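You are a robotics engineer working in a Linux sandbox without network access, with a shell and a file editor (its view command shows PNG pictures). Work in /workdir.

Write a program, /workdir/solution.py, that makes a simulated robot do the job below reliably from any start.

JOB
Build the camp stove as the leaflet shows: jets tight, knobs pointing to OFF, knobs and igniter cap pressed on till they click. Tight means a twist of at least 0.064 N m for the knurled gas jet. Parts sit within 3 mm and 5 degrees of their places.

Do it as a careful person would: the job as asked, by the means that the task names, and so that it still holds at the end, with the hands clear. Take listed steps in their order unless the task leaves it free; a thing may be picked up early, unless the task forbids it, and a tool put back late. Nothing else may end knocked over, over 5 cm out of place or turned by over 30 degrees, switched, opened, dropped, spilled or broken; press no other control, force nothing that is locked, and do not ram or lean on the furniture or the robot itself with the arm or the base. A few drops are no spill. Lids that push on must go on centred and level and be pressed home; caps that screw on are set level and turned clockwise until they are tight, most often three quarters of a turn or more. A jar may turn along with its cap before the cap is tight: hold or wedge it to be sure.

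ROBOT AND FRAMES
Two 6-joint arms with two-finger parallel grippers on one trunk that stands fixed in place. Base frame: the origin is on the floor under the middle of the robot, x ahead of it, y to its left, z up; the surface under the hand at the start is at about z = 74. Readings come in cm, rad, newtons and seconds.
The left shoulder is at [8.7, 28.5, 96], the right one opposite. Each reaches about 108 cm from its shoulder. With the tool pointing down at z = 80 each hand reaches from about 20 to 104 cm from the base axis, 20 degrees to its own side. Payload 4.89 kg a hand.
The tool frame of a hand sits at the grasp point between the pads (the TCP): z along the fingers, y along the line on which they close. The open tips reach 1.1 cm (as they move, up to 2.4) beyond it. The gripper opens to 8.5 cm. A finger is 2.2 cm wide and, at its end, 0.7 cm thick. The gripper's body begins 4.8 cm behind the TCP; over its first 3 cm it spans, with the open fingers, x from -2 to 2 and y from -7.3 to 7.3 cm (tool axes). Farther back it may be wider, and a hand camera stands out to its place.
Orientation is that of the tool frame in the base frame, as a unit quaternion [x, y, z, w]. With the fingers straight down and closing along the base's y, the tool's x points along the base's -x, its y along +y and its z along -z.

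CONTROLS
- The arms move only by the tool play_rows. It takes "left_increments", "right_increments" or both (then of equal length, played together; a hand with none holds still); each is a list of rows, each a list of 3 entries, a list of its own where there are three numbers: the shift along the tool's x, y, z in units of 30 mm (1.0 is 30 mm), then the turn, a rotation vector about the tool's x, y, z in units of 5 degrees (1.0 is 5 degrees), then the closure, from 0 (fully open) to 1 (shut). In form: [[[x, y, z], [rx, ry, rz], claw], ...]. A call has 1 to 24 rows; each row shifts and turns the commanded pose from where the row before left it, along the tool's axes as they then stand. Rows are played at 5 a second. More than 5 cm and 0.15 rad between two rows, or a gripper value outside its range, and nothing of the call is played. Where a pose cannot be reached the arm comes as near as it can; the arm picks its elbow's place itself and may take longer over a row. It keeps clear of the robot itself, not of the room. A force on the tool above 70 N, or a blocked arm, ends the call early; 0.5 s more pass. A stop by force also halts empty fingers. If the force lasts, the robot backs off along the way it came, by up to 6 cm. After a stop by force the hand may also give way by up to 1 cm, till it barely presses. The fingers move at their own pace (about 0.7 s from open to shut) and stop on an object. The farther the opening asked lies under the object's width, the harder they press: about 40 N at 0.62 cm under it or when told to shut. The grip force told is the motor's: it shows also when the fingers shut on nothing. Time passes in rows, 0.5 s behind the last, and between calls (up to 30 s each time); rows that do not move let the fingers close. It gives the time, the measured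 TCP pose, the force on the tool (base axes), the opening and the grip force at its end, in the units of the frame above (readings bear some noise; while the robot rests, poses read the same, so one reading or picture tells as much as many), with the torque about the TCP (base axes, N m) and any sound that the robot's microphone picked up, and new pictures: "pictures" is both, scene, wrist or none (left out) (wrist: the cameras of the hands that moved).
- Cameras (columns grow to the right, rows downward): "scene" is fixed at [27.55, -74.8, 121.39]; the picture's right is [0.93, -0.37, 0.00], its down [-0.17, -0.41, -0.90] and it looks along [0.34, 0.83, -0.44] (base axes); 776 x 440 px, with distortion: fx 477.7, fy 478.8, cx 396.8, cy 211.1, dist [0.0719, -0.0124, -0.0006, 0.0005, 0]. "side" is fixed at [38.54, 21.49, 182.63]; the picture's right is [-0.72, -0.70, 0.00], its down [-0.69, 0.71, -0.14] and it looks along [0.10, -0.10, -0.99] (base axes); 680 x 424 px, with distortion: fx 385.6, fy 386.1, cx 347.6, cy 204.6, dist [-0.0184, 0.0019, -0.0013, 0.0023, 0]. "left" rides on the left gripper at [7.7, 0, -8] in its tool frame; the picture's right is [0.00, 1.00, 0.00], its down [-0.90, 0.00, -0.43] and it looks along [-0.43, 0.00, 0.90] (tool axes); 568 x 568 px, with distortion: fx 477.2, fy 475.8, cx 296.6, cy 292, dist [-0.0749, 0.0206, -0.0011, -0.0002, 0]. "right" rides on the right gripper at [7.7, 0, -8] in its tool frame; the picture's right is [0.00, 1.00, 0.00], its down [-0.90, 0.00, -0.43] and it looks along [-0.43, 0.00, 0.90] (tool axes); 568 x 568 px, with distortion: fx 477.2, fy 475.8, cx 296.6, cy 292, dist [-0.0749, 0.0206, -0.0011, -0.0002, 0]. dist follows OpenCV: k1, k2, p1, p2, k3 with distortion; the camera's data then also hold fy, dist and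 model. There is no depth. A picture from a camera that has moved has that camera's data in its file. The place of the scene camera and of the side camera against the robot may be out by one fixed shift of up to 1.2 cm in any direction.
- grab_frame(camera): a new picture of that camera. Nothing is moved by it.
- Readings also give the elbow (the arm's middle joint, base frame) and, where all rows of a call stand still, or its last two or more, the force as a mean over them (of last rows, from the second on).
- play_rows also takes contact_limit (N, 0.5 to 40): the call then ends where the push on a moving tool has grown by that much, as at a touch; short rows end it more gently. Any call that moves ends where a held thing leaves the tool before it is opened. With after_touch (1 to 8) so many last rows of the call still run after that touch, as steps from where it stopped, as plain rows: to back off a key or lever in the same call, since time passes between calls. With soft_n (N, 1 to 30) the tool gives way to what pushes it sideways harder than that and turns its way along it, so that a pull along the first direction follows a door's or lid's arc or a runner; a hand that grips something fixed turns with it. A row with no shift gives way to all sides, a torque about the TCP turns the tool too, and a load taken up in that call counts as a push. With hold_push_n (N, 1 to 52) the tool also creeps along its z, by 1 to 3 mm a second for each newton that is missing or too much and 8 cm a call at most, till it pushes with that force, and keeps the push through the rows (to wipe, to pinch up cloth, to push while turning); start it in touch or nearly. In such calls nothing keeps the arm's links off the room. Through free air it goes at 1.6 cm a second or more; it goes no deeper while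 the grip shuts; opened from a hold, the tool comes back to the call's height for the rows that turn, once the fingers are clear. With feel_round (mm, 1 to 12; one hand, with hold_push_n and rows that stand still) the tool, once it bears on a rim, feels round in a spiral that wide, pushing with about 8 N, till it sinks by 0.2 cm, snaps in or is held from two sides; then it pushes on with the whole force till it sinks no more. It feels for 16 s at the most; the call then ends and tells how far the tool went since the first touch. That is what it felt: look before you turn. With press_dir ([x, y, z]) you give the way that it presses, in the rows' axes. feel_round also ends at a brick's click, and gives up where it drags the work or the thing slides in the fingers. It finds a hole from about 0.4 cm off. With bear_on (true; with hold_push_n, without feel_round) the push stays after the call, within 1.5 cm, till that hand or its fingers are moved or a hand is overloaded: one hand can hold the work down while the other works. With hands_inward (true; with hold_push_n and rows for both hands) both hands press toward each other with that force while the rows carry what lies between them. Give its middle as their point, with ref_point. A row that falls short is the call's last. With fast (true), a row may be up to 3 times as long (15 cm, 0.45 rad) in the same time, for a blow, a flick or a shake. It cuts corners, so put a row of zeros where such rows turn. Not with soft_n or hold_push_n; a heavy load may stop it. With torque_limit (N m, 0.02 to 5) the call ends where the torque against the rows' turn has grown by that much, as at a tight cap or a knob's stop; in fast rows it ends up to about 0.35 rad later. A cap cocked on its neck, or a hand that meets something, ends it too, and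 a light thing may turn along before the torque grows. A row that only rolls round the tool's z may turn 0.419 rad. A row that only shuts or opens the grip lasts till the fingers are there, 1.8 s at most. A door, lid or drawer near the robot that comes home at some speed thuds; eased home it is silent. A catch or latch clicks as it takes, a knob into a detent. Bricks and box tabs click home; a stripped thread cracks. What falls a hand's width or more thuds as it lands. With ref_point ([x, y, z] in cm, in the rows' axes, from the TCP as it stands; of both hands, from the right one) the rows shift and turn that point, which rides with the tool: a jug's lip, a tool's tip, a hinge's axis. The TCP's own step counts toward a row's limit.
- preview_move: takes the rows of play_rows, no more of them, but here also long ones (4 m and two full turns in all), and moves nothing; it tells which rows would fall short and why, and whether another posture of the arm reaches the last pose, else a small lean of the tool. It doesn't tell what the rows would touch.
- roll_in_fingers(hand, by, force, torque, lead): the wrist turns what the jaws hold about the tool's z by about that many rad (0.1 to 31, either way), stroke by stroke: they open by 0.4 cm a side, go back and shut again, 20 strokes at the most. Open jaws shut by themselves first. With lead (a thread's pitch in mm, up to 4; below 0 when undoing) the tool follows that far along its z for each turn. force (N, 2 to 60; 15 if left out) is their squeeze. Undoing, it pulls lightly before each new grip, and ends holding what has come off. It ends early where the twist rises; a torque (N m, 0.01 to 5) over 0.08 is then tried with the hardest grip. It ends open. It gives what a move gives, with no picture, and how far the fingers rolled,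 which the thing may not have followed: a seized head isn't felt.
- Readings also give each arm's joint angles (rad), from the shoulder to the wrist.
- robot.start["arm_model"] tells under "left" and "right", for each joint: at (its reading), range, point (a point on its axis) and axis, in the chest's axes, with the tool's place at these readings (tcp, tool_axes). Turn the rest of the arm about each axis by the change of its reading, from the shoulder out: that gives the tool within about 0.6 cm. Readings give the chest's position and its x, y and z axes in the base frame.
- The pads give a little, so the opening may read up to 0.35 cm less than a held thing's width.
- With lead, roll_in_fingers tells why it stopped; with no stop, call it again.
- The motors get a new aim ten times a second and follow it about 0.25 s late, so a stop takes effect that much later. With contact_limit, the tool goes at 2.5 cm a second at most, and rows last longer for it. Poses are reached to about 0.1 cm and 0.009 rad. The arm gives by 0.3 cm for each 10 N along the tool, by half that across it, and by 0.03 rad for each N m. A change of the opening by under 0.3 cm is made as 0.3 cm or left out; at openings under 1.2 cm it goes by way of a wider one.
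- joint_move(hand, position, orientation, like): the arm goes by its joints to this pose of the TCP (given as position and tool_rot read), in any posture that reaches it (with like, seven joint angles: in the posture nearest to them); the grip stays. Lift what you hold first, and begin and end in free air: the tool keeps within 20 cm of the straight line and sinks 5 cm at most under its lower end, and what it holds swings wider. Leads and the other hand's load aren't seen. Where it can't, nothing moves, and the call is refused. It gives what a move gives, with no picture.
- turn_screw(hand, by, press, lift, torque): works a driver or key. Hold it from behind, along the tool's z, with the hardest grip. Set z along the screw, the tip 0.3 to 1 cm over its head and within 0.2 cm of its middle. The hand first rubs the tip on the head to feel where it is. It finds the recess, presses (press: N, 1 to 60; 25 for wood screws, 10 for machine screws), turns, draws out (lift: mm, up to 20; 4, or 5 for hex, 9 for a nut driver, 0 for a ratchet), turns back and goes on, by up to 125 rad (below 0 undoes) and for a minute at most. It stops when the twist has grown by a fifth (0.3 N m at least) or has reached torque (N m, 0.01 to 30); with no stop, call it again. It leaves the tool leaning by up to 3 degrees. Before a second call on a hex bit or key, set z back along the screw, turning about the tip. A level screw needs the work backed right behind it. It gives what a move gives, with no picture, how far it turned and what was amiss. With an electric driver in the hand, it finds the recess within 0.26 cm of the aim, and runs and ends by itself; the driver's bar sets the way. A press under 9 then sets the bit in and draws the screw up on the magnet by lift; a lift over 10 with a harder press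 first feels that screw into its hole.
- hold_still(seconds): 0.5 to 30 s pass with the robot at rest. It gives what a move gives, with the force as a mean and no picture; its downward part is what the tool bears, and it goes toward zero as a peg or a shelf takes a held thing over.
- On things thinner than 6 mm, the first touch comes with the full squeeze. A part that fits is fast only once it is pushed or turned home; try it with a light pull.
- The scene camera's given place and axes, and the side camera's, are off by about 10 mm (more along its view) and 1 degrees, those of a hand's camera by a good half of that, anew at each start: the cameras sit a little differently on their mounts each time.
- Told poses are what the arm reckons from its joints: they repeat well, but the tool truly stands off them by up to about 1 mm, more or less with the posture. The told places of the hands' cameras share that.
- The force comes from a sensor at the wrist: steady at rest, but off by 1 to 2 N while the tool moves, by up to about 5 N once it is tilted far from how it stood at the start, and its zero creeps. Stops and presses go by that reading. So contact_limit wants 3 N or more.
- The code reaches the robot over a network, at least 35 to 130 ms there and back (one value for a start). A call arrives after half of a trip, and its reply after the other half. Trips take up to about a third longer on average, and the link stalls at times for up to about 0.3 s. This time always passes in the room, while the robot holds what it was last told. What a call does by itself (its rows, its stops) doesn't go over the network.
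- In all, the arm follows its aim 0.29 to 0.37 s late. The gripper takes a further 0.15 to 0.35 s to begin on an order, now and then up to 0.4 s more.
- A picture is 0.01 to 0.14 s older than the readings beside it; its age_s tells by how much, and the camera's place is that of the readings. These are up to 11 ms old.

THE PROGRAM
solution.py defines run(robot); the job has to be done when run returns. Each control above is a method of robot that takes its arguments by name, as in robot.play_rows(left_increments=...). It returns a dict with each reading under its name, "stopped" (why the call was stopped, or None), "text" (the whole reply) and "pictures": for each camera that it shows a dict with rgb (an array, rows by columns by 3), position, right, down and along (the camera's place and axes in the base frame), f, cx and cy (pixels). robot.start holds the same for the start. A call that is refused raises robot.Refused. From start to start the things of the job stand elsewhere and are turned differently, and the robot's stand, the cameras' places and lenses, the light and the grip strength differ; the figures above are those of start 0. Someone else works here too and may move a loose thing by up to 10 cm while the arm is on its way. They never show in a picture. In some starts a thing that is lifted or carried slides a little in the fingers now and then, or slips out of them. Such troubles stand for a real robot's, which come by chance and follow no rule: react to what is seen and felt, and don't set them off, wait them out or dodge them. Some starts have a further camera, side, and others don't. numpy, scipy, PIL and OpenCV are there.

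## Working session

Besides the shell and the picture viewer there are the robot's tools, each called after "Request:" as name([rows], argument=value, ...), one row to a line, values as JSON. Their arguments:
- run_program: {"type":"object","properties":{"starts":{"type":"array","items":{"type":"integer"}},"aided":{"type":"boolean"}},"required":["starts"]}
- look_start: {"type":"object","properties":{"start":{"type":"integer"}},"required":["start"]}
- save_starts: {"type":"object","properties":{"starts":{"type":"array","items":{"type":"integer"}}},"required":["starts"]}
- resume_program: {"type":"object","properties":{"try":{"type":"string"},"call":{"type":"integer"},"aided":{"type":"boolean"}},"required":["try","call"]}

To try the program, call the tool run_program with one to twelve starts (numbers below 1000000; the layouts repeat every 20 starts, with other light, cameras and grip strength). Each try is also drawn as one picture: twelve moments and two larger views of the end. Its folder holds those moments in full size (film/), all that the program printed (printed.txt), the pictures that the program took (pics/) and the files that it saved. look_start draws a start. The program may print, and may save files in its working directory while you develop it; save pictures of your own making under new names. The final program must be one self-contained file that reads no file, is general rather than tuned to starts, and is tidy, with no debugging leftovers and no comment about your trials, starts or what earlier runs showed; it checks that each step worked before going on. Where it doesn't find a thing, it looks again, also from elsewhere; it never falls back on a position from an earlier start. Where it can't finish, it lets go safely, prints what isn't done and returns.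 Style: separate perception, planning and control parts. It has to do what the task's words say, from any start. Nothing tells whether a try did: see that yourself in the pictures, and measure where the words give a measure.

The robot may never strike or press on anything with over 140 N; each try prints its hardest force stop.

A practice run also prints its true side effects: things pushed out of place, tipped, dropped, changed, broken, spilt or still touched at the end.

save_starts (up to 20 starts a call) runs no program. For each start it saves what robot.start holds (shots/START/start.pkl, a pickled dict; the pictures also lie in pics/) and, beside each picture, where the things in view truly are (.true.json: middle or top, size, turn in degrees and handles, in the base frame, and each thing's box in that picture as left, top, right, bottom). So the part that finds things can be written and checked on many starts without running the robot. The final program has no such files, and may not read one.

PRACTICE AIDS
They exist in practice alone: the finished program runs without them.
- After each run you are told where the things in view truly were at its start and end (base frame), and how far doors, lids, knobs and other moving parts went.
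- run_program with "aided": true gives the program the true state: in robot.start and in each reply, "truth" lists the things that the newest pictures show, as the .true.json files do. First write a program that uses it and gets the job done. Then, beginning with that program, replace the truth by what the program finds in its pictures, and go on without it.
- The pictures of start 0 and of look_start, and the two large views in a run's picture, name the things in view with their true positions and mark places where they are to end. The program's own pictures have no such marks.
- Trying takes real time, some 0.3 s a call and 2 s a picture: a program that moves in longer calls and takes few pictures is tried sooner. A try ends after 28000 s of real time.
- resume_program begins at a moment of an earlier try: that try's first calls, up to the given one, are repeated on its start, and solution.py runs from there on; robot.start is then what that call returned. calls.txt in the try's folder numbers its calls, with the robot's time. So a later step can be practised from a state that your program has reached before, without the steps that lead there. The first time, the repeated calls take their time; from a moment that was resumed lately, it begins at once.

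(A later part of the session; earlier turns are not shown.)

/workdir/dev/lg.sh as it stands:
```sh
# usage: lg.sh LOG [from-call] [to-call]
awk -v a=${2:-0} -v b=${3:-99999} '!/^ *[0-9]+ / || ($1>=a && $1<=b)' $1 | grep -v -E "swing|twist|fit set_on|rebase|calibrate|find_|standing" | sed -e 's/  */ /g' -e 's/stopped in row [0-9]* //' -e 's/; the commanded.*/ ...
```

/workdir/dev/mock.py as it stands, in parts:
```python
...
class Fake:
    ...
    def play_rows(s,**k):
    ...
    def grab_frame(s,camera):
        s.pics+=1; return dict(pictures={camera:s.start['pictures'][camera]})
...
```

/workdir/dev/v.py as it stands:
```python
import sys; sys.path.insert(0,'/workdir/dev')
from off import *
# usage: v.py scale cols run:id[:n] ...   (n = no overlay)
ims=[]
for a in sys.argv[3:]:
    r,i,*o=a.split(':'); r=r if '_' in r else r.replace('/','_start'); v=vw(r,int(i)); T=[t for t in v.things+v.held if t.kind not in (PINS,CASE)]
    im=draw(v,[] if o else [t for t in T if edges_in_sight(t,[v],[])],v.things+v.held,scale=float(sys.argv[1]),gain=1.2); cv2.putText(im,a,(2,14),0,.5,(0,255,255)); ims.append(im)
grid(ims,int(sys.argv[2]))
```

Request:
run_program(starts=[12,13,14,15])

```text
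start 12: the program ran to its end; ended at 1351 s after 756 calls; force stops 0; side effects: none; picture: runs/014_start12/film.png
truly, at the start (base frame, cm): stove case middle [63.0, 3.3, 77.1], turned -90.0 degrees; wind shield middle [70.0, -19.8, 79.2], turned 4.0 degrees; wind shield middle [70.2, -23.4, 79.2], turned 4.0 degrees; wind shield middle [70.5, -27.0, 79.2], turned 4.0 degrees; wind shield middle [70.8, -30.6, 79.2], turned 4.0 degrees; long pot bar middle [69.8, 40.4, 77.7], turned 9.0 degrees; short pot bar middle [70.3, 36.8, 77.7], turned 9.0 degrees; burner cup middle [57.3, 33.4, 75.2], turned -96.0 degrees; flame ring middle [50.3, 31.0, 74.7], turned 180.0 degrees; burner cover middle [55.3, 42.5, 74.7], turned 107.0 degrees; long pot bar middle [70.9, 33.3, 77.7], turned 9.0 degrees; short pot bar middle [71.4, 29.7, 77.7], turned 9.0 degrees; burner cup middle [56.8, -33.5, 75.2], turned -12.0 degrees; flame ring middle [49.3, -32.9, 74.7], turned -69.0 degrees; burner cover middle [45.5, 3.9, 74.7], turned -92.0 degrees; knurled gas jet middle [82.1, 41.7, 74.7], turned 92.0 degrees
truly, at the end (base frame, cm): stove case middle [63.0, 3.2, 77.1], turned -90.0 degrees; wind shield middle [63.9, -13.0, 83.5], turned 0.0 degrees; wind shield middle [63.6, 21.2, 83.5], turned 1.0 degrees; wind shield middle [72.0, 12.0, 83.5], turned 90.0 degrees; wind shield middle [72.3, -3.6, 83.6], turned 90.0 degrees; long pot bar middle [64.3, -3.9, 82.0], turned -90.0 degrees; short pot bar middle [64.2, 12.2, 82.0], turned 0.0 degrees; burner cup middle [64.2, 12.2, 80.0], turned -140.0 degrees; flame ring middle [64.2, 12.1, 81.3], turned 150.0 degrees; burner cover middle [64.4, -3.9, 82.2], turned 63.0 degrees; long pot bar middle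 [64.2, 12.1, 82.0], turned -90.0 degrees; short pot bar middle [64.3, -3.8, 82.0], turned 0.0 degrees; burner cup middle [64.4, -3.9, 80.0], turned 34.0 degrees; flame ring middle [64.4, -4.0, 81.3], turned -37.0 degrees; burner cover middle [64.1, 12.0, 82.2], turned -76.0 degrees; knurled gas jet middle [64.2, 12.1, 79.5], turned 78.0 degrees
clock 1351

start 13: the program ran to its end; ended at 1247 s after 661 calls; force stops 0; side effects: none; picture: runs/014_start13/film.png
truly, at the start (base frame, cm): stove case middle [58.0, 9.1, 77.1], turned -90.0 degrees; wind shield middle [70.4, -16.1, 79.2], turned -2.0 degrees; wind shield middle [70.3, -19.7, 79.2], turned -2.0 degrees; wind shield middle [70.2, -23.3, 79.2], turned -2.0 degrees; wind shield middle [70.1, -26.9, 79.2], turned -2.0 degrees; long pot bar middle [62.2, 49.1, 77.7], turned 3.0 degrees; short pot bar middle [62.4, 45.6, 77.7], turned 3.0 degrees; burner cup middle [44.1, 44.0, 75.2], turned -66.0 degrees; flame ring middle [49.5, 54.8, 74.7], turned -89.0 degrees; burner cover middle [41.2, 18.3, 74.7], turned -90.0 degrees; long pot bar middle [62.6, 42.0, 77.7], turned 3.0 degrees; short pot bar middle [62.8, 38.4, 77.7], turned 3.0 degrees; burner cup middle [57.5, -14.7, 75.2], turned 168.0 degrees; flame ring middle [42.1, -22.2, 74.7], turned -161.0 degrees; burner cover middle [53.9, -28.1, 74.7], turned 56.0 degrees; knurled gas jet middle [50.3, 32.1, 74.7], turned -98.0 degrees
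truly, at the end (base frame, cm): stove case middle [58.0, 9.1, 77.1], turned -90.0 degrees; wind shield middle [58.9, 27.1, 83.5], turned 0.0 degrees; wind shield middle [58.8, -7.0, 83.5], turned 0.0 degrees; wind shield middle [67.1, 17.8, 83.5], turned 90.0 degrees; wind shield middle [67.1, 2.2, 83.5], turned 90.0 degrees; long pot bar middle [59.2, 18.0, 82.0], turned -90.0 degrees; short pot bar middle [59.2, 2.0, 82.0], turned 0.0 degrees; burner cup middle [59.3, 18.0, 80.0], turned -96.0 degrees; flame ring middle [59.2, 18.0, 81.3], turned -134.0 degrees; burner cover middle [59.1, 18.0, 82.2], turned -90.0 degrees; long pot bar middle [59.2, 2.0, 82.0], turned -90.0 degrees; short pot bar middle [59.2, 18.0, 82.0], turned 0.0 degrees; burner cup middle [59.2, 2.0, 80.0], turned 167.0 degrees; flame ring middle [59.2, 2.0, 81.3], turned -146.0 degrees; burner cover middle [59.1, 2.1, 82.2], turned 86.0 degrees; knurled gas jet middle [59.2, 18.0, 79.5], turned -37.0 degrees
clock 1247

start 14: the program ran to its end; ended at 1361 s after 726 calls; force stops 0; side effects: none; picture: runs/014_start14/film.png
truly, at the start (base frame, cm): stove case middle [70.1, 15.2, 77.1], turned -92.0 degrees; wind shield middle [75.5, -8.6, 79.2], turned 7.0 degrees; wind shield middle [76.0, -12.2, 79.2], turned 7.0 degrees; wind shield middle [76.4, -15.7, 79.2], turned 7.0 degrees; wind shield middle [76.9, -19.3, 79.2], turned 7.0 degrees; long pot bar middle [74.7, 49.3, 77.7], turned -5.0 degrees; short pot bar middle [74.4, 45.7, 77.7], turned -5.0 degrees; burner cup middle [81.6, 56.8, 75.2], turned -3.0 degrees; flame ring middle [52.0, 41.1, 74.7], turned 109.0 degrees; burner cover middle [60.0, 54.7, 74.7], turned 106.0 degrees; long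 pot bar middle [74.0, 42.1, 77.7], turned -5.0 degrees; short pot bar middle [73.7, 38.6, 77.7], turned -5.0 degrees; burner cup middle [49.0, -27.4, 75.2], turned -35.0 degrees; flame ring middle [60.0, -21.1, 74.7], turned 77.0 degrees; burner cover middle [62.0, -11.9, 74.7], turned 69.0 degrees; knurled gas jet middle [54.7, 13.0, 74.7], turned -132.0 degrees
truly, at the end (base frame, cm): stove case middle [70.1, 15.2, 77.1], turned -91.0 degrees; wind shield middle [79.4, 23.7, 83.5], turned -91.0 degrees; wind shield middle [71.4, 33.0, 83.6], turned -1.0 degrees; wind shield middle [70.4, -1.0, 83.5], turned -1.0 degrees; wind shield middle [79.1, 8.0, 83.6], turned 89.0 degrees; long pot bar middle [71.1, 8.1, 82.0], turned -91.0 degrees; short pot bar middle [71.1, 8.1, 82.0], turned -2.0 degrees; burner cup middle [71.5, 24.1, 80.0], turned -19.0 degrees; flame ring middle [71.5, 24.1, 81.3], turned 94.0 degrees; burner cover middle [71.5, 24.0, 82.2], turned 75.0 degrees; long pot bar middle [71.5, 24.1, 82.0], turned -91.0 degrees; short pot bar middle [71.6, 24.1, 82.0], turned -1.0 degrees; burner cup middle [71.1, 8.1, 80.0], turned -21.0 degrees; flame ring middle [71.1, 8.1, 81.3], turned 91.0 degrees; burner cover middle [71.0, 8.2, 82.2], turned 83.0 degrees; gas knob middle [62.5, 8.3, 79.7], turned -92.0 degrees
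clock 1361

start 15: the program ran to its end; ended at 1916 s after 956 calls; force stops 0; side effects: none; picture: runs/014_start15/film.png
truly, at the start (base frame, cm): stove case middle [65.4, 14.5, 77.1], turned 102.0 degrees; wind shield middle [63.1, -10.4, 79.2], turned 5.0 degrees; wind shield middle [63.4, -14.0, 79.2], turned 5.0 degrees; wind shield middle [63.8, -17.6, 79.2], turned 5.0 degrees; wind shield middle [64.1, -21.2, 79.2], turned 5.0 degrees; long pot bar middle [63.3, 49.8, 77.7], turned 0.0 degrees; short pot bar middle [63.2, 46.2, 77.7], turned 0.0 degrees; burner cup middle [65.6, 57.0, 75.2], turned 27.0 degrees; flame ring middle [44.1, 36.7, 74.7], turned -75.0 degrees; burner cover middle [47.5, 54.2, 74.7], turned 159.0 degrees; long pot bar middle [63.2, 42.6, 77.7], turned 0.0 degrees; short pot bar middle [63.2, 39.0, 77.7], turned 0.0 degrees; burner cup middle [47.0, 16.0, 75.2], turned 114.0 degrees; flame ring middle [45.1, -10.7, 74.7], turned -109.0 degrees; burner cover middle [60.9, -31.7, 74.7], turned 137.0 degrees; knurled gas jet middle [44.7, 25.0, 74.7], turned -56.0 degrees
truly, at the end (base frame, cm): stove case middle [65.4, 14.5, 77.1], turned 102.0 degrees; wind shield middle [55.2, 19.3, 83.6], turned -78.0 degrees; wind shield middle [58.4, 4.0, 83.5], turned 102.0 degrees; wind shield middle [68.5, -3.2, 83.5], turned 12.0 degrees; wind shield middle [61.1, 30.0, 83.6], turned 12.0 degrees; long pot bar middle [62.7, 21.2, 82.0], turned -78.0 degrees; short pot bar middle [62.8, 21.2, 82.0], turned 12.0 degrees; burner cup middle [62.8, 21.2, 80.0], turned -21.0 degrees; flame ring middle [62.9, 21.2, 81.3], turned -93.0 degrees; burner cover middle [62.8, 21.1, 82.2], turned 126.0 degrees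; long pot bar middle [66.2, 5.5, 82.0], turned -78.0 degrees; short pot bar middle [66.2, 5.5, 82.0], turned 12.0 degrees; burner cup middle [66.2, 5.5, 80.0], turned 111.0 degrees; flame ring middle [66.2, 5.5, 81.3], turned -111.0 degrees; burner cover middle [66.2, 5.5, 82.2], turned 165.0 degrees; knurled gas jet middle [62.7, 21.2, 79.5], turned -37.0 degrees
clock 1916 knob@469:the knob is not on its seat; shield@576:the wind shield does not go into its slo; shield@674:the part slipped out of the fingers; shield@783:the wind shield does not go into its slo
```

View /workdir/runs/014_start15/film.png

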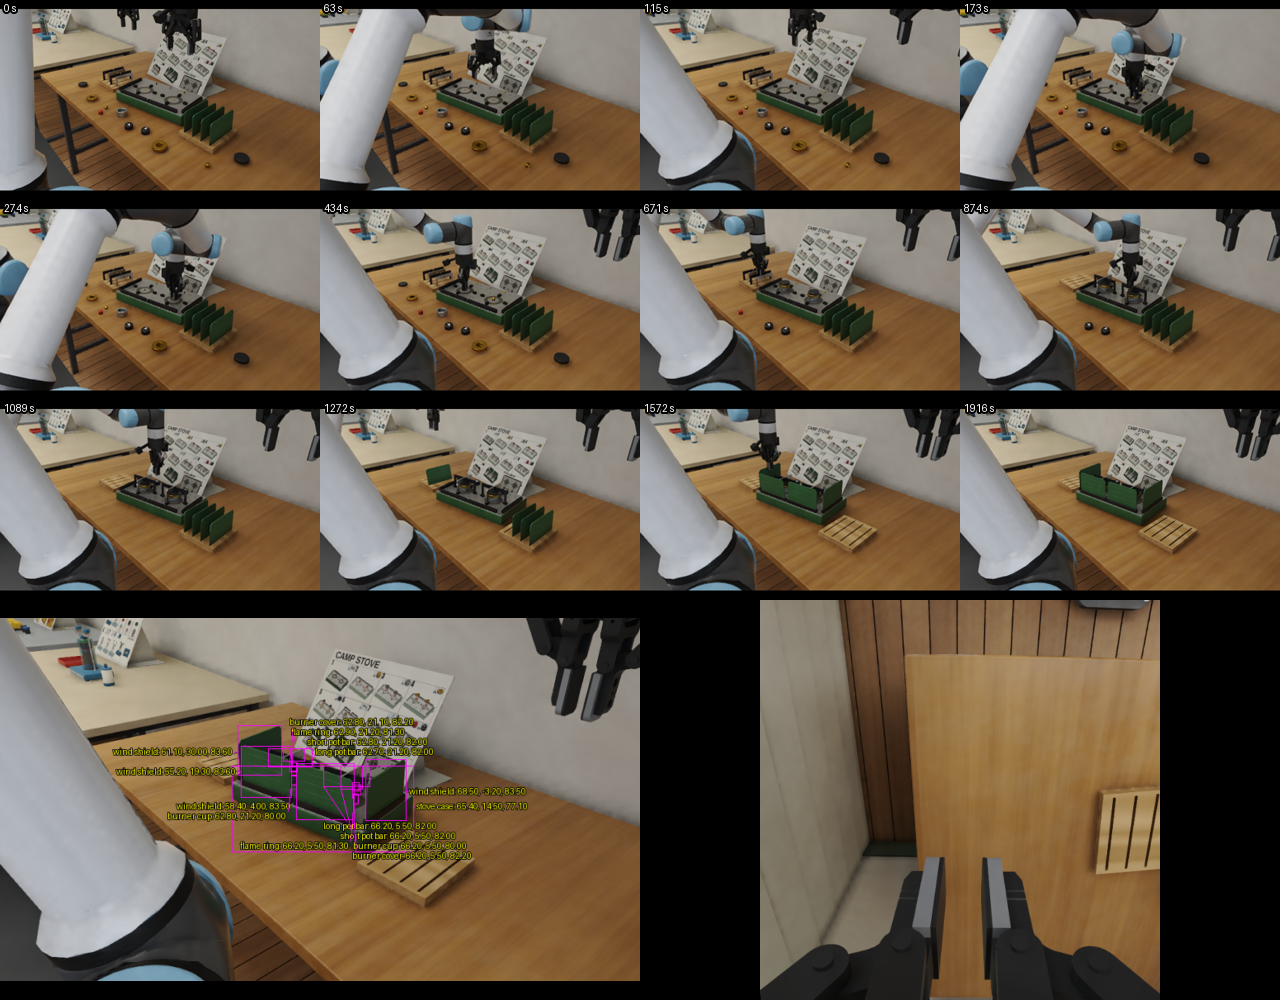

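```bash
cd /workdir; ls runs/014_start15 | grep -v -E "^v[0-9]|^state"; sh dev/lg.sh runs/014_start15/log.txt 440 | grep -v "fit review" | head -170
```

```text
calls.txt
film
film.png
log.txt
pics
printed.txt
solution.py
440 touch g left 0.53 h 0.13 f [0.4 1.2 0.7]
444 fit inspect cap v84 [ 0.07 -0.04] m0.60
447 touch g left 1.20 h z82.93 f [-0.4 0.8 1. ]
450 TEXT ['heard: snap']
450 pressed [-4.7 2.3 17.2] snap
451 ===== knob 2 try 0 real 1044
454 fit locate knob v85 [-0.05 -0.02] m0.70
454 read_arrow [ 43.98 6.18 74. 0 -110.32] 0.77
454 bring left usual from [ 43.98 6.18 76.83 0 144.68] to [ 74.62 7.45 81.63 0 177.32] cost 0.0 
456 fit reach_round knob v86 [-0.05 0.03] m0.43
463 touch g left 0.99 h 0.59 f [-0.3 0.7 -0.5]
464 STOP (left hand): it sank and bears again, or is held from two sides
464 TEXT ['the left tool went since the first touch: [-0.1, -0.01, 0.01]']
464 hole h -0.13 at [-7.98 -7.35 -0.13]
465 touch g left 0.28 h -0.13 f [0.2 0.5 0.2]
469 fit inspect knob v88 [-0.02 0.06] m0.30
469 read_arrow [ 74.68 7.46 78.8 0 -74.7 ] 0.57
469 LOSE knob [ 74.62 7.42 78.8 0 -77.8 ]
469 SETBACK the knob is not on its seat ['fill', 'attempt', 'install', 'inspect']
469 ===== knob 2 try 1 real 1097
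483 around [74.62 7.42 77. ] v89-93
483 fit fit_in_slot shield v89-93 [-0.01 0 0 3.24 0 0 ] m0.61
483 read_arrow [ 74.57 7.45 78.95 2.12 -77.96] 0.58
483 read_arrow [ 74.6 7.39 80.67 2.14 -77.65] 0.00
483 ANYWHERE knob v89-93 mid [74.59 7.42 79.84] z [ 0.01 -0.03 1. ] y [ 0.98 0.21 -0.01] m0.52
493 around [74.59 7.42 79.84] v94-98
493 read_arrow [ 74.57 7.42 78.96 1.68 -78.79] 0.58
493 read_arrow [74.6 7.45 80.69 1.3 0 ] 0.00
493 ANYWHERE knob v94-98 mid [74.58 7.44 79.85] z [0.02 0.02 1. ] y [ 0.98 0.19 -0.02] m0.44
493 bring left usual from [ 74.64 7.45 81.63 0 -167.65] to [ 74.64 7.45 81.63 0 -167.65] cost 0.6 
498 fit inspect knob v99 [ 0.01] m0.35
498 read_arrow [ 74.64 7.44 78.8 0 -75.78] 0.62
501 touch g left 1.33 h z83.12 f [1. 1. 0.2]
507 TEXT ['heard: snap']
507 pressed [-8. 3.9 33.3] snap
508 ===== knob 1 try 0 real 1213
511 fit locate knob v100 [-0.06 -0.04] m0.72
511 read_arrow [46.92 -0.38 74. 0 21.05] 0.79
511 bring left usual from [ 46.92 -0.38 76.83 0 -98.95] to [ 71.22 23.08 81.63 0 162.35] cost 0.4 
513 fit reach_round knob v101 [0.04 0.03] m0.46
521 touch g left 1.05 h 0.65 f [0.3 0.2 0.6]
522 STOP (left hand): it sank and bears again, or is held from two sides
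522 TEXT ['the left tool went since the first touch: [-0.07, -0.03, -0.78]']
522 hole h -0.15 at [ 7.96 -7.39 -0.15]
523 touch g left 0.26 h -0.14 f [-0.4 1. 0.3]
527 fit inspect knob v103 [ 0 0.05] m0.36
527 read_arrow [ 71.3 23.08 78.8 0 -77.4 ] 0.66
530 touch g left 1.40 h z83.13 f [-0.7 0.7 1.7]
535 TEXT ['heard: snap']
535 pressed [-8.1 2.8 31.2] snap
536 ===== wind shield 4 try 0 real 1285
541 fit locate rack v104-105 [0.05 0.02 0 0 0 0.01] m0.47
541 fit fit_in_slot shield v104-105 [-0.1 0 0 3.29 0 0 ] m0.53
541 bring left usual from [ 63.16 -10.63 84.01 0 -174.57] to [ 55.16 19.38 88.31 0 102.21] cost 2.7 
543 fit reach_round shield v106 [-0.01 -0.07 0 -0.6 0 0 ] m0.56
551 touch g left 0.82 h 0.42 f [-0.3 1. 0.2]
552 rub h 0.41 f [-0.65 1.16 2.49]
553 touch g left 0.81 h 0.41 f [-0.4 0.9 -0.4]
556 walled False
557 rub h 0.39 f [-0.16 1.46 2.42]
558 touch g left 0.79 h 0.39 f [-0.2 1.2 0.3]
561 walled False
562 rub h 0.40 f [-0.12 1.66 2.08]
563 touch g left 0.80 h 0.40 f [ 0.3 1.1 -0.1]
566 walled False
567 rub h 0.40 f [0.35 0.92 3.32]
568 touch g left 0.80 h 0.40 f [0.5 0 0.7]
571 walled False
572 rub h 0.37 f [-0.1 1.41 2.41]
573 touch g left 0.77 h 0.37 f [ 0.3 1.5 -0.3]
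576 walled False
576 SETBACK the wind shield does not go into its slot ['attempt', 'install', 'bring', 'set_on']
576 ===== wind shield 4 try 1 real 1498
576 PARK
577 PUT_BY [63.35 42.67 74.5 0 -0.1 ]
578 ASTRAY [ 63.35 42.67 87.52 0.11 179.9 ] [ 63.38 42.66 88.1 0.16 179.89] []
583 touch g left 0.79 h -3.91 f [ 0.5 1.1 -0.1]
584 rub h -3.91 f [-0.63 1.46 2.42]
585 touch g left 0.79 h -3.91 f [-0.6 1.4 0.1]
588 walled False
589 rub h -3.94 f [-0.88 1.05 2.95]
591 touch g left 0.76 h -3.94 f [-0.2 0.6 0.6]
594 walled False
595 rub h -3.92 f [-1.26 1.44 3.11]
597 touch g left 0.79 h -3.92 f [-0.5 0.9 1.4]
600 walled False
601 rub h -3.94 f [-1.55 1.16 3.43]
603 touch g left 0.78 h -3.94 f [-0.2 1.1 1.2]
606 walled False
607 rub h -3.97 f [-2.11 1.32 4.88]
609 touch g left 0.76 h -3.97 f [0.7 0.9 2.6]
612 walled False
612 SETBACK the wind shield does not go into its slot ['clear_away', 'park', 'put_by', 'set_on']
613 touch g left 10.38 h -3.94 f [0.6 1.1 0.7]
614 LOSE wind shield [63.08 42.64 74.86 0.36 -0.11]
615 ASTRAY [ 63.12 42.74 86.76 0.13 179.82] [ 63.14 42.77 87.36 0.36 179.89] []
628 around [63.07 42.67 77. ] v109-113
628 ANYWHERE wind shield v109-113 mid [63.1 43.49 79.17] z [0 0.19 0.98] y [ 0 0.98 -0.19] m0.62
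639 around [63.1 43.49 79.17] v114-118
639 ANYWHERE wind shield v114-118 mid [63.06 43.41 79.16] z [0 0.21 0.98] y [ 0 0.98 -0.21] m0.60
639 bring left ODD w0.3 from [ 63.07 44.39 83.82 11.89 179.78] to [ 55.16 19.36 88.31 0 102.24] cost 2.5 
649 touch g left 0.38 h -0.02 f [-0.2 0.5 0.3]
653 ===== wind shield 4 try 2 real 1719
653 bring left usual from [ 55.16 19.35 88.31 0 102.22] to [ 55.16 19.35 88.31 0 102.22] cost 1.4 
662 fit inspect shield v120 [-0.05 0 0 0.09 0 0 ] m0.51
663 ===== wind shield 3 try 0 real 1730
669 fit locate rack v121-122 [-0.06 -0.03 0 0 0 0.1 ] m0.49
669 fit fit_in_slot shield v121-122 [ 0.03 -0.01 0 3.11 0 0 ] m0.66
669 bring right usual from [ 64.26 -21.35 84.01 0 -174.48] to [ 58.46 4.1 88.31 0 -77.78] cost 0.8 
671 fit reach_round shield v123 [ 0.04 -0.07 0 -0.67 0 0 ] m0.63
674 STOP (right hand): the held thing left the tool
674 LOSE wind shield [ 64.29 -21.35 77.99 0.26 5.62]
674 SETBACK the part slipped out of the fingers ['rise', 'move', 'follow', 'play']
674 ===== wind shield 3 try 1 real 1750
687 around [ 64.27 -21.36 77. ] v124-128
687 fit fit_in_slot shield v124-128 [0.41 0 0 3.07 0 0 ] m0.61
687 fit fit_in_slot shield v124-128 [0.11 0 0 3.11 0 0 ] m0.62
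687 ANYWHERE wind shield v124-128 mid [ 64.16 -20.79 79.16] z [-0.01 0.1 1. ] y [ 0.09 -0.99 0.1 ] m0.63
697 around [ 64.16 -20.79 79.16] v129-133
697 ANYWHERE wind shield v129-133 mid [ 64.19 -20.86 79.18] z [-0.01 0.11 0.99] y [ 0.09 -0.99 0.11] m0.58
702 fit locate rack v134-135 [0.01 0.01 0 0 0 0.07] m0.55
702 fit fit_in_slot shield v134-135 [-0.01 0 0 3.11 0 0 ] m0.58
702 bring right usual from [ 63.58 -14.17 84.01 0 -174.44] to [ 58.46 4.1 88.31 0 -77.78] cost 2.2 
704 fit reach_round shield v136 [ 0.02 -0.01 0 -0.19 0 0 ] m0.61
712 touch g left 1.79 h 1.39 f [-0.1 -0.5 -0.5]
713 rub h 1.23 f [-0.77 -0.83 -1.76]
715 touch g left 0.40 h 0.00 f [-0.2 0.3 -0.2]
723 fit inspect shield v138 [ 0.04 -0.01 0 -0.09 0 0 ] m0.47
724 ===== wind shield 2 try 0 real 1896
724 bring right ODD w0.3 from [ 63.87 -17.24 84. 3.11 -174.44] to [ 68.57 -3.17 88.31 0 -167.68] cost 1.5 
734 touch g left 0.40 h -0.00 f [ 0 -0.3 -0.6]
737 ===== wind shield 2 try 1 real 1950
737 bring left usual from [ 68.59 -3.17 88.31 0 -167.59] to [ 68.59 -3.17 88.31 0 -167.59] cost 0.5 
746 fit inspect shield v140 [ 0.06 -0.02 0 0.02 0 0 ] m0.54
747 ===== wind shield 1 try 0 real 1977
747 bring left ODD w0.3 from [ 64.13 -20.27 83.95 6.5 -174.44] to [ 61.23 30.23 88.31 0 -167.59] cost 3.1 
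756 touch g left 1.14 h 0.74 f [ 0.8 1. -0.9]
757 rub h 0.74 f [1.15 0.7 2.33]
759 touch g left 1.13 h 0.73 f [ 0.5 1.1 -0.3]
762 walled False
763 rub h 0.72 f [-0.3 0.28 2.86]
765 touch g left 1.12 h 0.72 f [0.3 1. 0.5]
768 walled False
769 rub h 0.69 f [0.24 0.86 3.7 ]
770 touch g left 1.09 h 0.69 f [-0.7 0.8 0.9]
773 walled False
774 rub h 0.70 f [0.87 0.89 2.84]
775 touch g left 1.10 h 0.70 f [-0.4 0.7 1.2]
778 walled False
779 rub h 0.70 f [0.82 1.59 2.95]
780 touch g left 1.10 h 0.70 f [ 1. 0.8 -0.8]
783 walled False
783 SETBACK the wind shield does not go into its slot ['attempt', 'install', 'bring', 'set_on']
783 ===== wind shield 1 try 1 real 2220
783 PARK
784 PUT_BY [63.19 49.91 74.5 0 -0.24]
785 ASTRAY [ 63.19 49.91 87.49 0.14 179.76] [ 63.23 49.82 88.06 0.34 180 ] []
789 touch g left 1.08 h -3.62 f [-0.3 0.4 1.5]
790 rub h -3.62 f [-1.26 0.74 2.86]
792 touch g left 1.08 h -3.62 f [0.1 0.8 0.3]
795 walled False
796 rub h -3.64 f [-1.15 0.5 2.51]
798 touch g left 1.06 h -3.64 f [-0.2 0.3 0.4]
801 walled False
802 rub h -3.62 f [-1.04 0.89 2.99]
804 touch g left 1.10 h -3.62 f [0.6 0.4 0.7]
807 walled False
808 rub h -3.63 f [-1.22 1.25 3.23]
810 touch g left 1.10 h -3.63 f [0 0.8 0.6]
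813 walled False
```

```bash
cd /workdir; for s in 12 13 14; do echo "--- $s"; sh dev/lg.sh runs/014_start$s/log.txt | grep -E "=====|touch|rub|hole|TIGHT|inspect|MISFITS|pressed|ASTRAY|ODD|walled" | sed -e 's/ try 0 real.*//' -e 's/ f \[.*//' -e 's/touch g left [0-9.]* /t/' -e 's/^[0-9]* //' -e 's/fit inspect [a-z]* v[0-9]* //' -e 's/ w .*//' | tr '\n' ';' | sed 's/===== /\n/g' | cut -c1-330; echo; done
```

```text
--- 12
th z81.17;th z81.20;
gas jet 2;th 0.39;TIGHT? 0.072 5 0.04;TIGHT? 0.072 5 0.03;TIGHT? 0.100 5 0.03;
gas jet 1;th 0.46;TIGHT? 0.058 5 0.00;TIGHT? 0.054 5 0.00;TIGHT? 0.052 5 0.00;TIGHT? 0.060 5 0.00;TIGHT? 0.052 5 0.00;TIGHT? 0.082 5 0.00;TIGHT? 0.068 5 0.00;TIGHT? 0.004 5 -0.01;TIGHT? -0.030 5 -0.02;TIGHT? 0.006 5 -0.03;TIGHT? 0.012 5 -0.04;TIGHT? 0.060 5 -0.01;TIGHT? 0.088 5 -0.01;
burner cup 2;th -0.02;[-0.04 0.02] m0.47;
burner cup 1;th 0.00;[ 0.02 -0.04] m0.51;
flame ring 2;th 1.81;[ 0.03 -0.05] m0.52;
flame ring 1;th 1.78;[ 0.08 -0.15] m0.53;
burner cover 2;th 2.69;[-0.04 -0.12] m0.52;
burner cover 1;th 2.70;[ 0.07 0.02] m0.50;
long pot bar 2;th 0.01;[ 0.02 0.02 0 -0.18 0 0 ] m0.50;
long pot bar 1;th 0.00;[ 0.08 0.01 0 7.42 0 0 ] m0.44;[ 0.02 0 0 -0.2 0 0 ] m0.49;
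short pot bar 2;th -0.00;[ 0.03 -0.06 0 -0.87 0 0 ] m0.70;
short pot bar 1;th -0.00;[-0.01 -0.07 0 -1.2 0 0 ] m0.70;
g;MISFITS [];
igniter cap 1;th 0.93;TEXT ['the left tool went since the first touch: [-0.03, -0.01, -0.78]'];hole h 0.14 at [ 0.01 -7.4 0.14];th 0.14;[ 0.06 -0.03] m0.51;th z82.93;pressed [-5.2 4.2 20.4] snap;
knob 2;th 0.14;[ 0.03 -0.06] m0.28;th z83.13;pressed [-8.6 1.9 34.6] snap;
knob 1;th 0.17;[-0.02 0.01] m0.26;th z83.14;pressed [-8.4 6.7 38.9] snap;
wind shield 4;th 1.10;rub h 1.07;th 0.01;[-0.05 0 0 2.19 0 0 ] m0.51;[-0.01 0.01 0 -5.27 0 0 ] m0.62;[ 0 0 0 -0.12 0 0 ] m0.48;
wind shield 3;th 0.88;rub h 0.80;th 0.02;[-0.03 -0.01 0 -0.03 0 0 ] m0.50;
wind shield 2;th -0.01;[-0.02 -0.03 0 0.01 0 0 ] m0.56;
wind shield 1;th 0.00;[-0.07 0.01 0 0.17 0 0 ] m0.54;
g;MISFITS [('wind shield', array([-0.07, 0.01, -0.04, 5.8 , -0.02, 0.02]))];
wind shield 1;[ 0.08 -0.02] m0.68;
g try 1 real 1589;MISFITS [];

--- 13
th z81.21;th z81.23;
gas jet 2;th 0.44;TIGHT? -0.044 5 0.00;TIGHT? -0.034 5 0.00;TIGHT? -0.024 5 0.00;TIGHT? -0.020 5 0.00;TIGHT? 0.008 5 0.00;TIGHT? 0.024 5 0.00;TIGHT? 0.034 5 0.00;TIGHT? 0.022 5 0.00;TIGHT? 0.040 5 0.00;TIGHT? 0.102 5 0.00;
gas jet 1;th 0.44;TIGHT? 0.086 5 0.02;
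burner cup 2;ASTRAY [ 43. -46. 117. 0 -180.] [ 43.29 -46.09 116.97 0.11 -179.54] [];th 0.01;[ 0.05 0.01] m0.60;
burner cup 1;th -0.02;[-0.02 0.01] m0.56;
flame ring 2;th 1.83;[ 0.09 -0.04] m0.54;
flame ring 1;th 1.80;[-0.01] m0.57;
burner cover 2;th 2.70;[-0.08 -0.04] m0.42;
burner cover 1;th 2.70;[-0.1 0.02] m0.43;
long pot bar 2;th 0.39;rub h 0.34;th -0.01;[ 0.04 0 0 -0.21 0 0 ] m0.50;
long pot bar 1;th 0.82;rub h 0.66;th -0.01;[ 0.04] m0.51;
short pot bar 2;th -0.04;[ 0.02 0 0 -0.17 0 0 ] m0.77;
short pot bar 1;th -0.02;[ 0.07 0 0 -0.04 0 0 ] m0.74;
g;MISFITS [];
igniter cap 1;th 0.87;TEXT ['the left tool went since the first touch: [-0.12, 0.02, 0.01]'];hole h 0.13 at [-0.01 -7.49 0.13];th 0.13;[-0.03 -0.02] m0.59;th z82.94;pressed [-6.8 2.4 26.6] snap;
knob 2;th 0.96;TEXT ['the left tool went since the first touch: [-0.02, 0.06, -0.81]'];hole h 0.10 at [-8.02 -7.35 0.1 ];th 0.11;[-0.12 0.09] m0.48;th z83.12;pressed [-5.2 0.4 20.5] snap;
knob 1;th 0.11;[ 0.06 -0.01] m0.28;th z83.12;pressed [-6.8 3.2 20.2] snap;
wind shield 4;th 0.01;[ 0.04 0.01 0 1.52 0 0 ] m0.63;
wind shield 3;th -0.02;[ 0.01 -0.01 0 0.36 0 0 ] m0.58;
wind shield 2;ASTRAY [ 74.08 -9.4 94.5 33.23 -135. ] [ 73.8 -9.54 94.38 33.2 -135.1 ] [];th -0.01;[ 0.09 -0.01 0 -0.02 0 0 ] m0.59;
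wind shield 1;th 0.01;[ 0.03 -0.02 0 -0.25 0 0 ] m0.64;
g;MISFITS [];

--- 14
th z81.12;th z81.19;
gas jet 2;th 0.45;TIGHT? 0.028 5 -0.07;TIGHT? 0.024 5 -0.07;TIGHT? 0.038 5 -0.07;TIGHT? 0.046 5 -0.08;TIGHT? 0.104 5 -0.08;
gas jet 1;th 0.38;TIGHT? 0.044 5 -0.04;TIGHT? 0.048 5 -0.04;TIGHT? 0.104 5 -0.04;
burner cup 2;ASTRAY [ 43. -46. 117. 0 -180.] [ 43.31 -46.11 117.1 0.26 -179.54] [];th -0.01;[0.07 0.06] m0.54;
burner cup 1;th -0.02;[ 0.03 -0.01] m0.58;
flame ring 2;ASTRAY [ 43. -46. 117. 0 -180.] [ 42.76 -45.94 116.86 0.23 179.77] [];th 1.80;[0.03 0.09] m0.50;
flame ring 1;th 1.78;[ 0.09 -0.04] m0.56;
burner cover 2;th 2.68;[-0.05 -0.05] m0.39;
burner cover 1;th 2.66;[-0.08 0.1] m0.46;
long pot bar 2;th -0.01;[-0.02 -0.02 0 -7.47 0 0 ] m0.45;[ 0.03 0 0 6.95 0 0 ] m0.55;[ 0.03 -0.01 0 6.93 0 0 ] m0.54;[ 0.01 0 0 6.84 0 0 ] m0.54;[-0.01 0.02 0 -0.41 0 0 ] m0.53;
long pot bar 1;th 0.02;[-0.04 -0.02 0 -7.69 0 0 ] m0.45;[-0.06 0.02 0 -0.09 0 0 ] m0.52;
short pot bar 2;th 0.01;[ 0.03 -0.02] m0.66;
short pot bar 1;th 0.01;[-0.02 -0.04 0 -0.55 0 0 ] m0.68;
g;MISFITS [];
igniter cap 1;th 0.85;TEXT ['the right tool went since the first touch: [0.01, -0.12, 0.02]'];hole h 0.10 at [ 0.06 -7.37 0.1 ];th 0.10;[-0.01 -0.02] m0.65;th z82.90;pressed [-1. -0.1 15.7] snap;
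knob 2;th 0.89;TEXT ['the left tool went since the first touch: [-0.01, -0.05, -0.78]'];hole h 0.13 at [-7.98 -7.39 0.13];th 0.13;[-0.07 0.01] m0.32;th z83.13;pressed [-8.3 2.5 33.3] snap;
knob 1;th 0.11;[-0.01 -0.09] m0.28;th z83.13;pressed [-8.9 4.8 39.1] snap;
wind shield 4;th 0.01;[-0.05 0.01 0 1.36 0 0 ] m0.70;
wind shield 3;th 0.00;[ 0.03 0 0 -0.26 0 0 ] m0.67;
wind shield 2;th -0.01;[ 0.04 0 0 -0.09 0 0 ] m0.66;
wind shield 1;th -0.02;[-0.01 0 0 -0.27 0 0 ] m0.62;
g;MISFITS [('wind shield', array([-0.01, 0.02, 0 , -5.36, 0.14, 0.02]))];
wind shield 1;[0.04 0 0 1.27 0 0 ] m0.69;
g try 1 real 1595;MISFITS [];
```

```bash
cd /workdir; for s in 12 13; do echo "--- $s"; awk '/burner cup/{exit} {print}' runs/014_start$s/log.txt | grep -E "=====|twist|TIGHT|swing|bring|STOP" | sed -e 's/^ *[0-9]* *[0-9.]* *//' -e 's/twist //' -e 's/swing /s/' -e 's/ [125] -\?[0-9.]* w .*//' -e 's/TIGHT? /T/' -e 's/  */ /g' | tr '\n' ';' | sed 's/===== /\n/g' | cut -c1-1000; echo; done; sed -n 95,125p runs/014_start13/calls.txt | cut -c1-220
```

```text
--- 12

gas jet 2 try 0 real 129;bring left usual from [ 82.11 41.62 76.72 0. -165. ] to [ 64.2 12.15 81.52 0. -179.51] cost 0.0 ;0.000;s160 -1;s288 1;-0.010;s288 -1;s288 1;-0.010;s288 -1;s288 1;-0.020;s288 -1;s288 1;0.000;s288 -1;s288 1;-0.010;s288 -1;STOP stopped in row 16 (left hand): the torque grew by the amount asked; the commanded pose is now the measured one;s176 -1;T0.072;T0.072;T0.100;
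gas jet 1 try 0 real 300;bring right usual from [ 49.12 -8.13 76.72 0. -150. ] to [ 64.34 -3.86 81.52 0. -179.51] cost 0.0 ;0.015;s128 -1;s296 1;0.020;s296 -1;s296 1;0.010;s296 -1;s296 1;-0.010;s296 -1;s296 1;0.000;s296 -1;s296 1;0.000;s296 -1;STOP stopped in row 16 (right hand): the torque grew by the amount asked; the commanded pose is now the measured one;s176 -1;T0.058;T0.054;T0.052;T0.060;T0.052;T0.082;T0.068;T0.004;s160 1;0.010;s296 -1;STOP stopped in row 2 (right hand): the torque grew by the amount asked; the commanded pose is now the measured one;s296 -1;T-0.030;T0.006;T0.012;T0.060;T0.088;

--- 13

gas jet 2 try 0 real 134;bring left usual from [ 50.23 32.16 76.72 0. 120. ] to [ 59.21 18.06 81.52 0. -179.99] cost 0.1 ;-0.010;s160 -1;s296 1;0.010;s296 -1;s296 1;0.000;s296 -1;s296 1;0.000;s296 -1;s296 1;-0.020;s296 -1;s296 1;-0.010;s296 -1;STOP stopped in row 12 (left hand): the torque grew by the amount asked; the commanded pose is now the measured one;s208 -1;T-0.044;T-0.034;T-0.024;T-0.020;T0.008;T0.024;T0.034;T0.022;T0.040;T0.102;
gas jet 1 try 0 real 377;bring right usual from [ 43.16 -33.36 76.72 0. 180. ] to [ 59.22 2.11 81.52 0. -179.99] cost 0.0 ;-0.005;s120 -1;s296 1;-0.020;s296 -1;s296 1;-0.020;s296 -1;s296 1;-0.010;s296 -1;s296 1;0.010;s296 -1;s296 1;-0.030;s296 -1;STOP stopped in row 17 (right hand): the torque grew by the amount asked; the commanded pose is now the measured one;s168 -1;T0.086;

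95 229.5 s play_rows
96 233.0 s play_rows
97 233.9 s play_rows
98 234.8 s play_rows
99 236.4 s play_rows
100 243.9 s play_rows
101 247.2 s play_rows
102 248.5 s play_rows
103 254.0 s play_rows
104 257.6 s play_rows
105 258.5 s play_rows
106 259.4 s play_rows
107 260.9 s play_rows
108 264.7 s play_rows
109 265.6 s play_rows
110 266.5 s play_rows
111 267.4 s play_rows
112 268.3 s play_rows
113 269.2 s play_rows
114 270.2 s play_rows
115 271.1 s play_rows
116 272.0 s play_rows
117 272.9 s play_rows
118 273.8 s play_rows
119 274.7 s play_rows
120 275.6 s play_rows
121 276.6 s play_rows
122 277.5 s play_rows
123 278.4 s play_rows
124 279.3 s play_rows
125 280.2 s play_rows
```

```bash
cd /workdir; cat > solution.py <<'EOF'
import numpy as np
def run(robot):
    claw = 1 - 0.6 / 8.5
    def step(deg, n=1, **k):
        return robot.play_rows(left_increments=[[[0, 0, 0], [0, 0, deg / 5], claw]] * n, **k)
    def yaw():
        t = robot.grab_frame(camera='scene').get('truth', [])
        t = t['things'] if isinstance(t, dict) else t
        j = [x for x in t if 'jet' in x['name']]
        return [(round(x.get('yaw', 0)), x['centre'][2]) for x in j]
    r = robot.start; print(r['left_gripper_width'], r['left_gripper_force'], r['left_moment'], yaw())
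    r = step(8, 24, torque_limit=0.06); print(r['stopped'], r['left_moment'], yaw())
    for i in range(16):
        a = [step(3)] + [step(0) for _ in range(4)]
        print(i, [x['left_moment'][2] for x in a], a[-1]['left_gripper_width'], np.round(a[-1]['left_ft_force'], 0), round(a[-1]['left_joint angles'][-1] * 57.3, 1), yaw())
EOF
grep -n "STOP" runs/014_start13/log.txt | head -2
```

```text
40: 108  264.7    STOP stopped in row 12 (left hand): the torque grew by the amount asked; the commanded pose is now the measured one
75: 225  470.0    STOP stopped in row 17 (right hand): the torque grew by the amount asked; the commanded pose is now the measured one
```

Request:
resume_program(try="014_start13", call=107, aided=true)

```text
start 13: the program ran to its end; ended at 341 s after 99 calls; force stops 0; side effects: st jet0 is still touched; picture: runs/015_start13/film.png
truly, at the start (base frame, cm): stove case middle [58.0, 9.1, 77.1], turned -90.0 degrees; wind shield middle [70.4, -16.1, 79.2], turned -2.0 degrees; wind shield middle [70.3, -19.7, 79.2], turned -2.0 degrees; wind shield middle [70.2, -23.3, 79.2], turned -2.0 degrees; wind shield middle [70.1, -26.9, 79.2], turned -2.0 degrees; long pot bar middle [62.2, 49.1, 77.7], turned 3.0 degrees; short pot bar middle [62.4, 45.6, 77.7], turned 3.0 degrees; burner cup middle [44.1, 44.0, 75.2], turned -66.0 degrees; flame ring middle [49.5, 54.8, 74.7], turned -89.0 degrees; burner cover middle [41.2, 18.3, 74.7], turned -90.0 degrees; long pot bar middle [62.6, 42.0, 77.7], turned 3.0 degrees; short pot bar middle [62.8, 38.4, 77.7], turned 3.0 degrees; burner cup middle [57.5, -14.7, 75.2], turned 168.0 degrees; flame ring middle [42.1, -22.2, 74.7], turned -161.0 degrees; burner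 cover middle [53.9, -28.1, 74.7], turned 56.0 degrees; knurled gas jet middle [50.3, 32.1, 74.7], turned -98.0 degrees
truly, at the end (base frame, cm): stove case middle [58.0, 9.1, 77.1], turned -90.0 degrees; wind shield middle [70.4, -16.1, 79.2], turned -2.0 degrees; wind shield middle [70.3, -19.7, 79.2], turned -2.0 degrees; wind shield middle [70.2, -23.3, 79.2], turned -2.0 degrees; wind shield middle [70.1, -26.9, 79.2], turned -2.0 degrees; long pot bar middle [62.2, 49.1, 77.7], turned 3.0 degrees; short pot bar middle [62.4, 45.6, 77.7], turned 3.0 degrees; burner cup middle [44.1, 44.0, 75.2], turned -66.0 degrees; flame ring middle [49.5, 54.8, 74.7], turned -89.0 degrees; burner cover middle [41.2, 18.3, 74.7], turned -90.0 degrees; long pot bar middle [62.6, 42.0, 77.7], turned 3.0 degrees; short pot bar middle [62.8, 38.4, 77.7], turned 3.0 degrees; burner cup middle [57.5, -14.7, 75.2], turned 168.0 degrees; flame ring middle [42.1, -22.2, 74.7], turned -161.0 degrees; burner cover middle [53.9, -28.1, 74.7], turned 56.0 degrees; knurled gas jet middle [59.2, 18.0, 79.5], turned -37.0 degrees
1.36 36.6 [0.03, -0.12, -0.01] [(63, 79.5)]
stopped in row 12 (left hand): the torque grew by the amount asked; the commanded pose is now the measured one [-0.03, -0.06, -0.07] [(-19, 79.5)]
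0 [0.06, -0.02, -0.03, -0.02, -0.02] 1.39 [-0. -0.  0.] 58.9 [(-22, 79.5)]
1 [0.04, -0.01, -0.01, -0.02, -0.02] 1.39 [-1. -0.  0.] 56.0 [(-24, 79.5)]
2 [0.05, -0.01, 0.0, -0.01, 0.0] 1.39 [-1. -0. -0.] 52.9 [(-27, 79.5)]
3 [0.1, 0.03, 0.02, 0.03, 0.02] 1.39 [-0. -1.  0.] 49.7 [(-29, 79.5)]
4 [0.11, 0.04, 0.04, 0.04, 0.03] 1.39 [ 0. -1.  0.] 47.0 [(-31, 79.5)]
5 [0.07, 0.02, 0.01, 0.02, 0.01] 1.39 [-0. -0. -0.] 44.0 [(-34, 79.5)]
6 [0.1, 0.03, 0.03, 0.03, 0.03] 1.39 [-1. -0.  0.] 40.9 [(-36, 79.5)]
7 [0.13, 0.04, 0.03, 0.04, 0.04] 1.39 [-0. -0. -0.] 37.9 [(-37, 79.5)]
8 [0.11, 0.08, 0.07, 0.08, 0.07] 1.36 [-0. -0.  0.] 34.9 [(-37, 79.5)]
9 [0.14, 0.11, 0.11, 0.11, 0.1] 1.36 [-0. -1.  0.] 31.9 [(-37, 79.5)]
10 [0.15, 0.13, 0.12, 0.11, 0.11] 1.36 [-0.  0. -0.] 29.1 [(-37, 79.5)]
11 [0.13, 0.05, 0.05, 0.06, 0.05] 1.39 [-1. -0.  0.] 26.0 [(-37, 79.5)]
12 [0.15, 0.12, 0.11, 0.12, 0.1] 1.39 [-1. -0.  0.] 23.0 [(-37, 79.5)]
13 [0.14, 0.1, 0.1, 0.09, 0.08] 1.39 [-1. -0.  0.] 20.2 [(-37, 79.5)]
14 [0.1, 0.08, 0.08, 0.07, 0.07] 1.39 [-1. -1.  0.] 17.1 [(-37, 79.5)]
15 [0.07, 0.05, 0.05, 0.05, 0.03] 1.39 [-1. -0.  0.] 14.1 [(-37, 79.5)]
```

```bash
cd /workdir; for s in 12 13 14 15; do grep -E "calibrate" runs/014_start$s/log.txt | tail -1 | sed 's/.*\] \[//;s/  */ /g'; grep -E "fit inspect knob|read_arrow" runs/014_start$s/log.txt | sed 's/  */ /g' | grep -A1 "inspect" | grep -v "^--" | cut -c1-80; done; python dev/v.py 0.8 3 014/12:$(grep "inspect knob" runs/014_start12/log.txt | head -1 | sed 's/.* v\([0-9]*\).*/\1/') 014/15:88 014/15:107
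```

```text
 62.99 4.13 78.8 0. -89.54]
 551 994.0 fit inspect knob v89 [ 0.03 -0.06 -0. 0. 0. 0. ] m0.28
 551 994.0 read_arrow [55.69 12.05 78.8 0. 88.74] 0.74
 576 1037.2 fit inspect knob v93 [-0.02 0.01 -0. 0. 0. -0. ] m0.26
 576 1037.2 read_arrow [55.76 -4. 78.8 0. 89.6 ] 0.73
 58.06 9.98 78.8 0. -89.95]
 506 971.4 fit inspect knob v88 [-0.12 0.09 0. 0. 0. 0. ] m0.48
 506 971.4 read_arrow [50.51 17.95 78.8 0. 88.94] 0.73
 531 1019.4 fit inspect knob v92 [ 0.06 -0.01 0. 0. 0. 0. ] m0.28
 531 1019.4 read_arrow [50.61 2.13 78.8 0. 90.37] 0.56
 70.1 16.11 78.8 0. -91.5 ]
 536 1014.0 fit inspect knob v93 [-0.07 0.01 0. 0. 0. -0. ] m0.32
 536 1014.0 read_arrow [63.01 24.2 78.8 0. 89.14] 0.44
 562 1059.9 fit inspect knob v97 [-0.01 -0.09 0. 0. 0. 0. ] m0.28
 562 1059.9 read_arrow [62.67 8.29 78.8 0. 88.46] 0.34
 65.59 13.55 78.8 0. 102.23]
 469 931.6 fit inspect knob v88 [-0.02 0.06 0. 0. 0. 0. ] m0.30
 469 931.6 read_arrow [ 74.68 7.46 78.8 0. -74.7 ] 0.57
 498 1020.0 fit inspect knob v99 [ 0.01 -0. 0. 0. 0. 0. ] m0.35
 498 1020.0 read_arrow [ 74.64 7.44 78.8 0. -75.78] 0.62
 527 1071.3 fit inspect knob v103 [ 0. 0.05 0. 0. 0. -0. ] m0.36
 527 1071.3 read_arrow [ 71.3 23.08 78.8 0. -77.4 ] 0.66
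```

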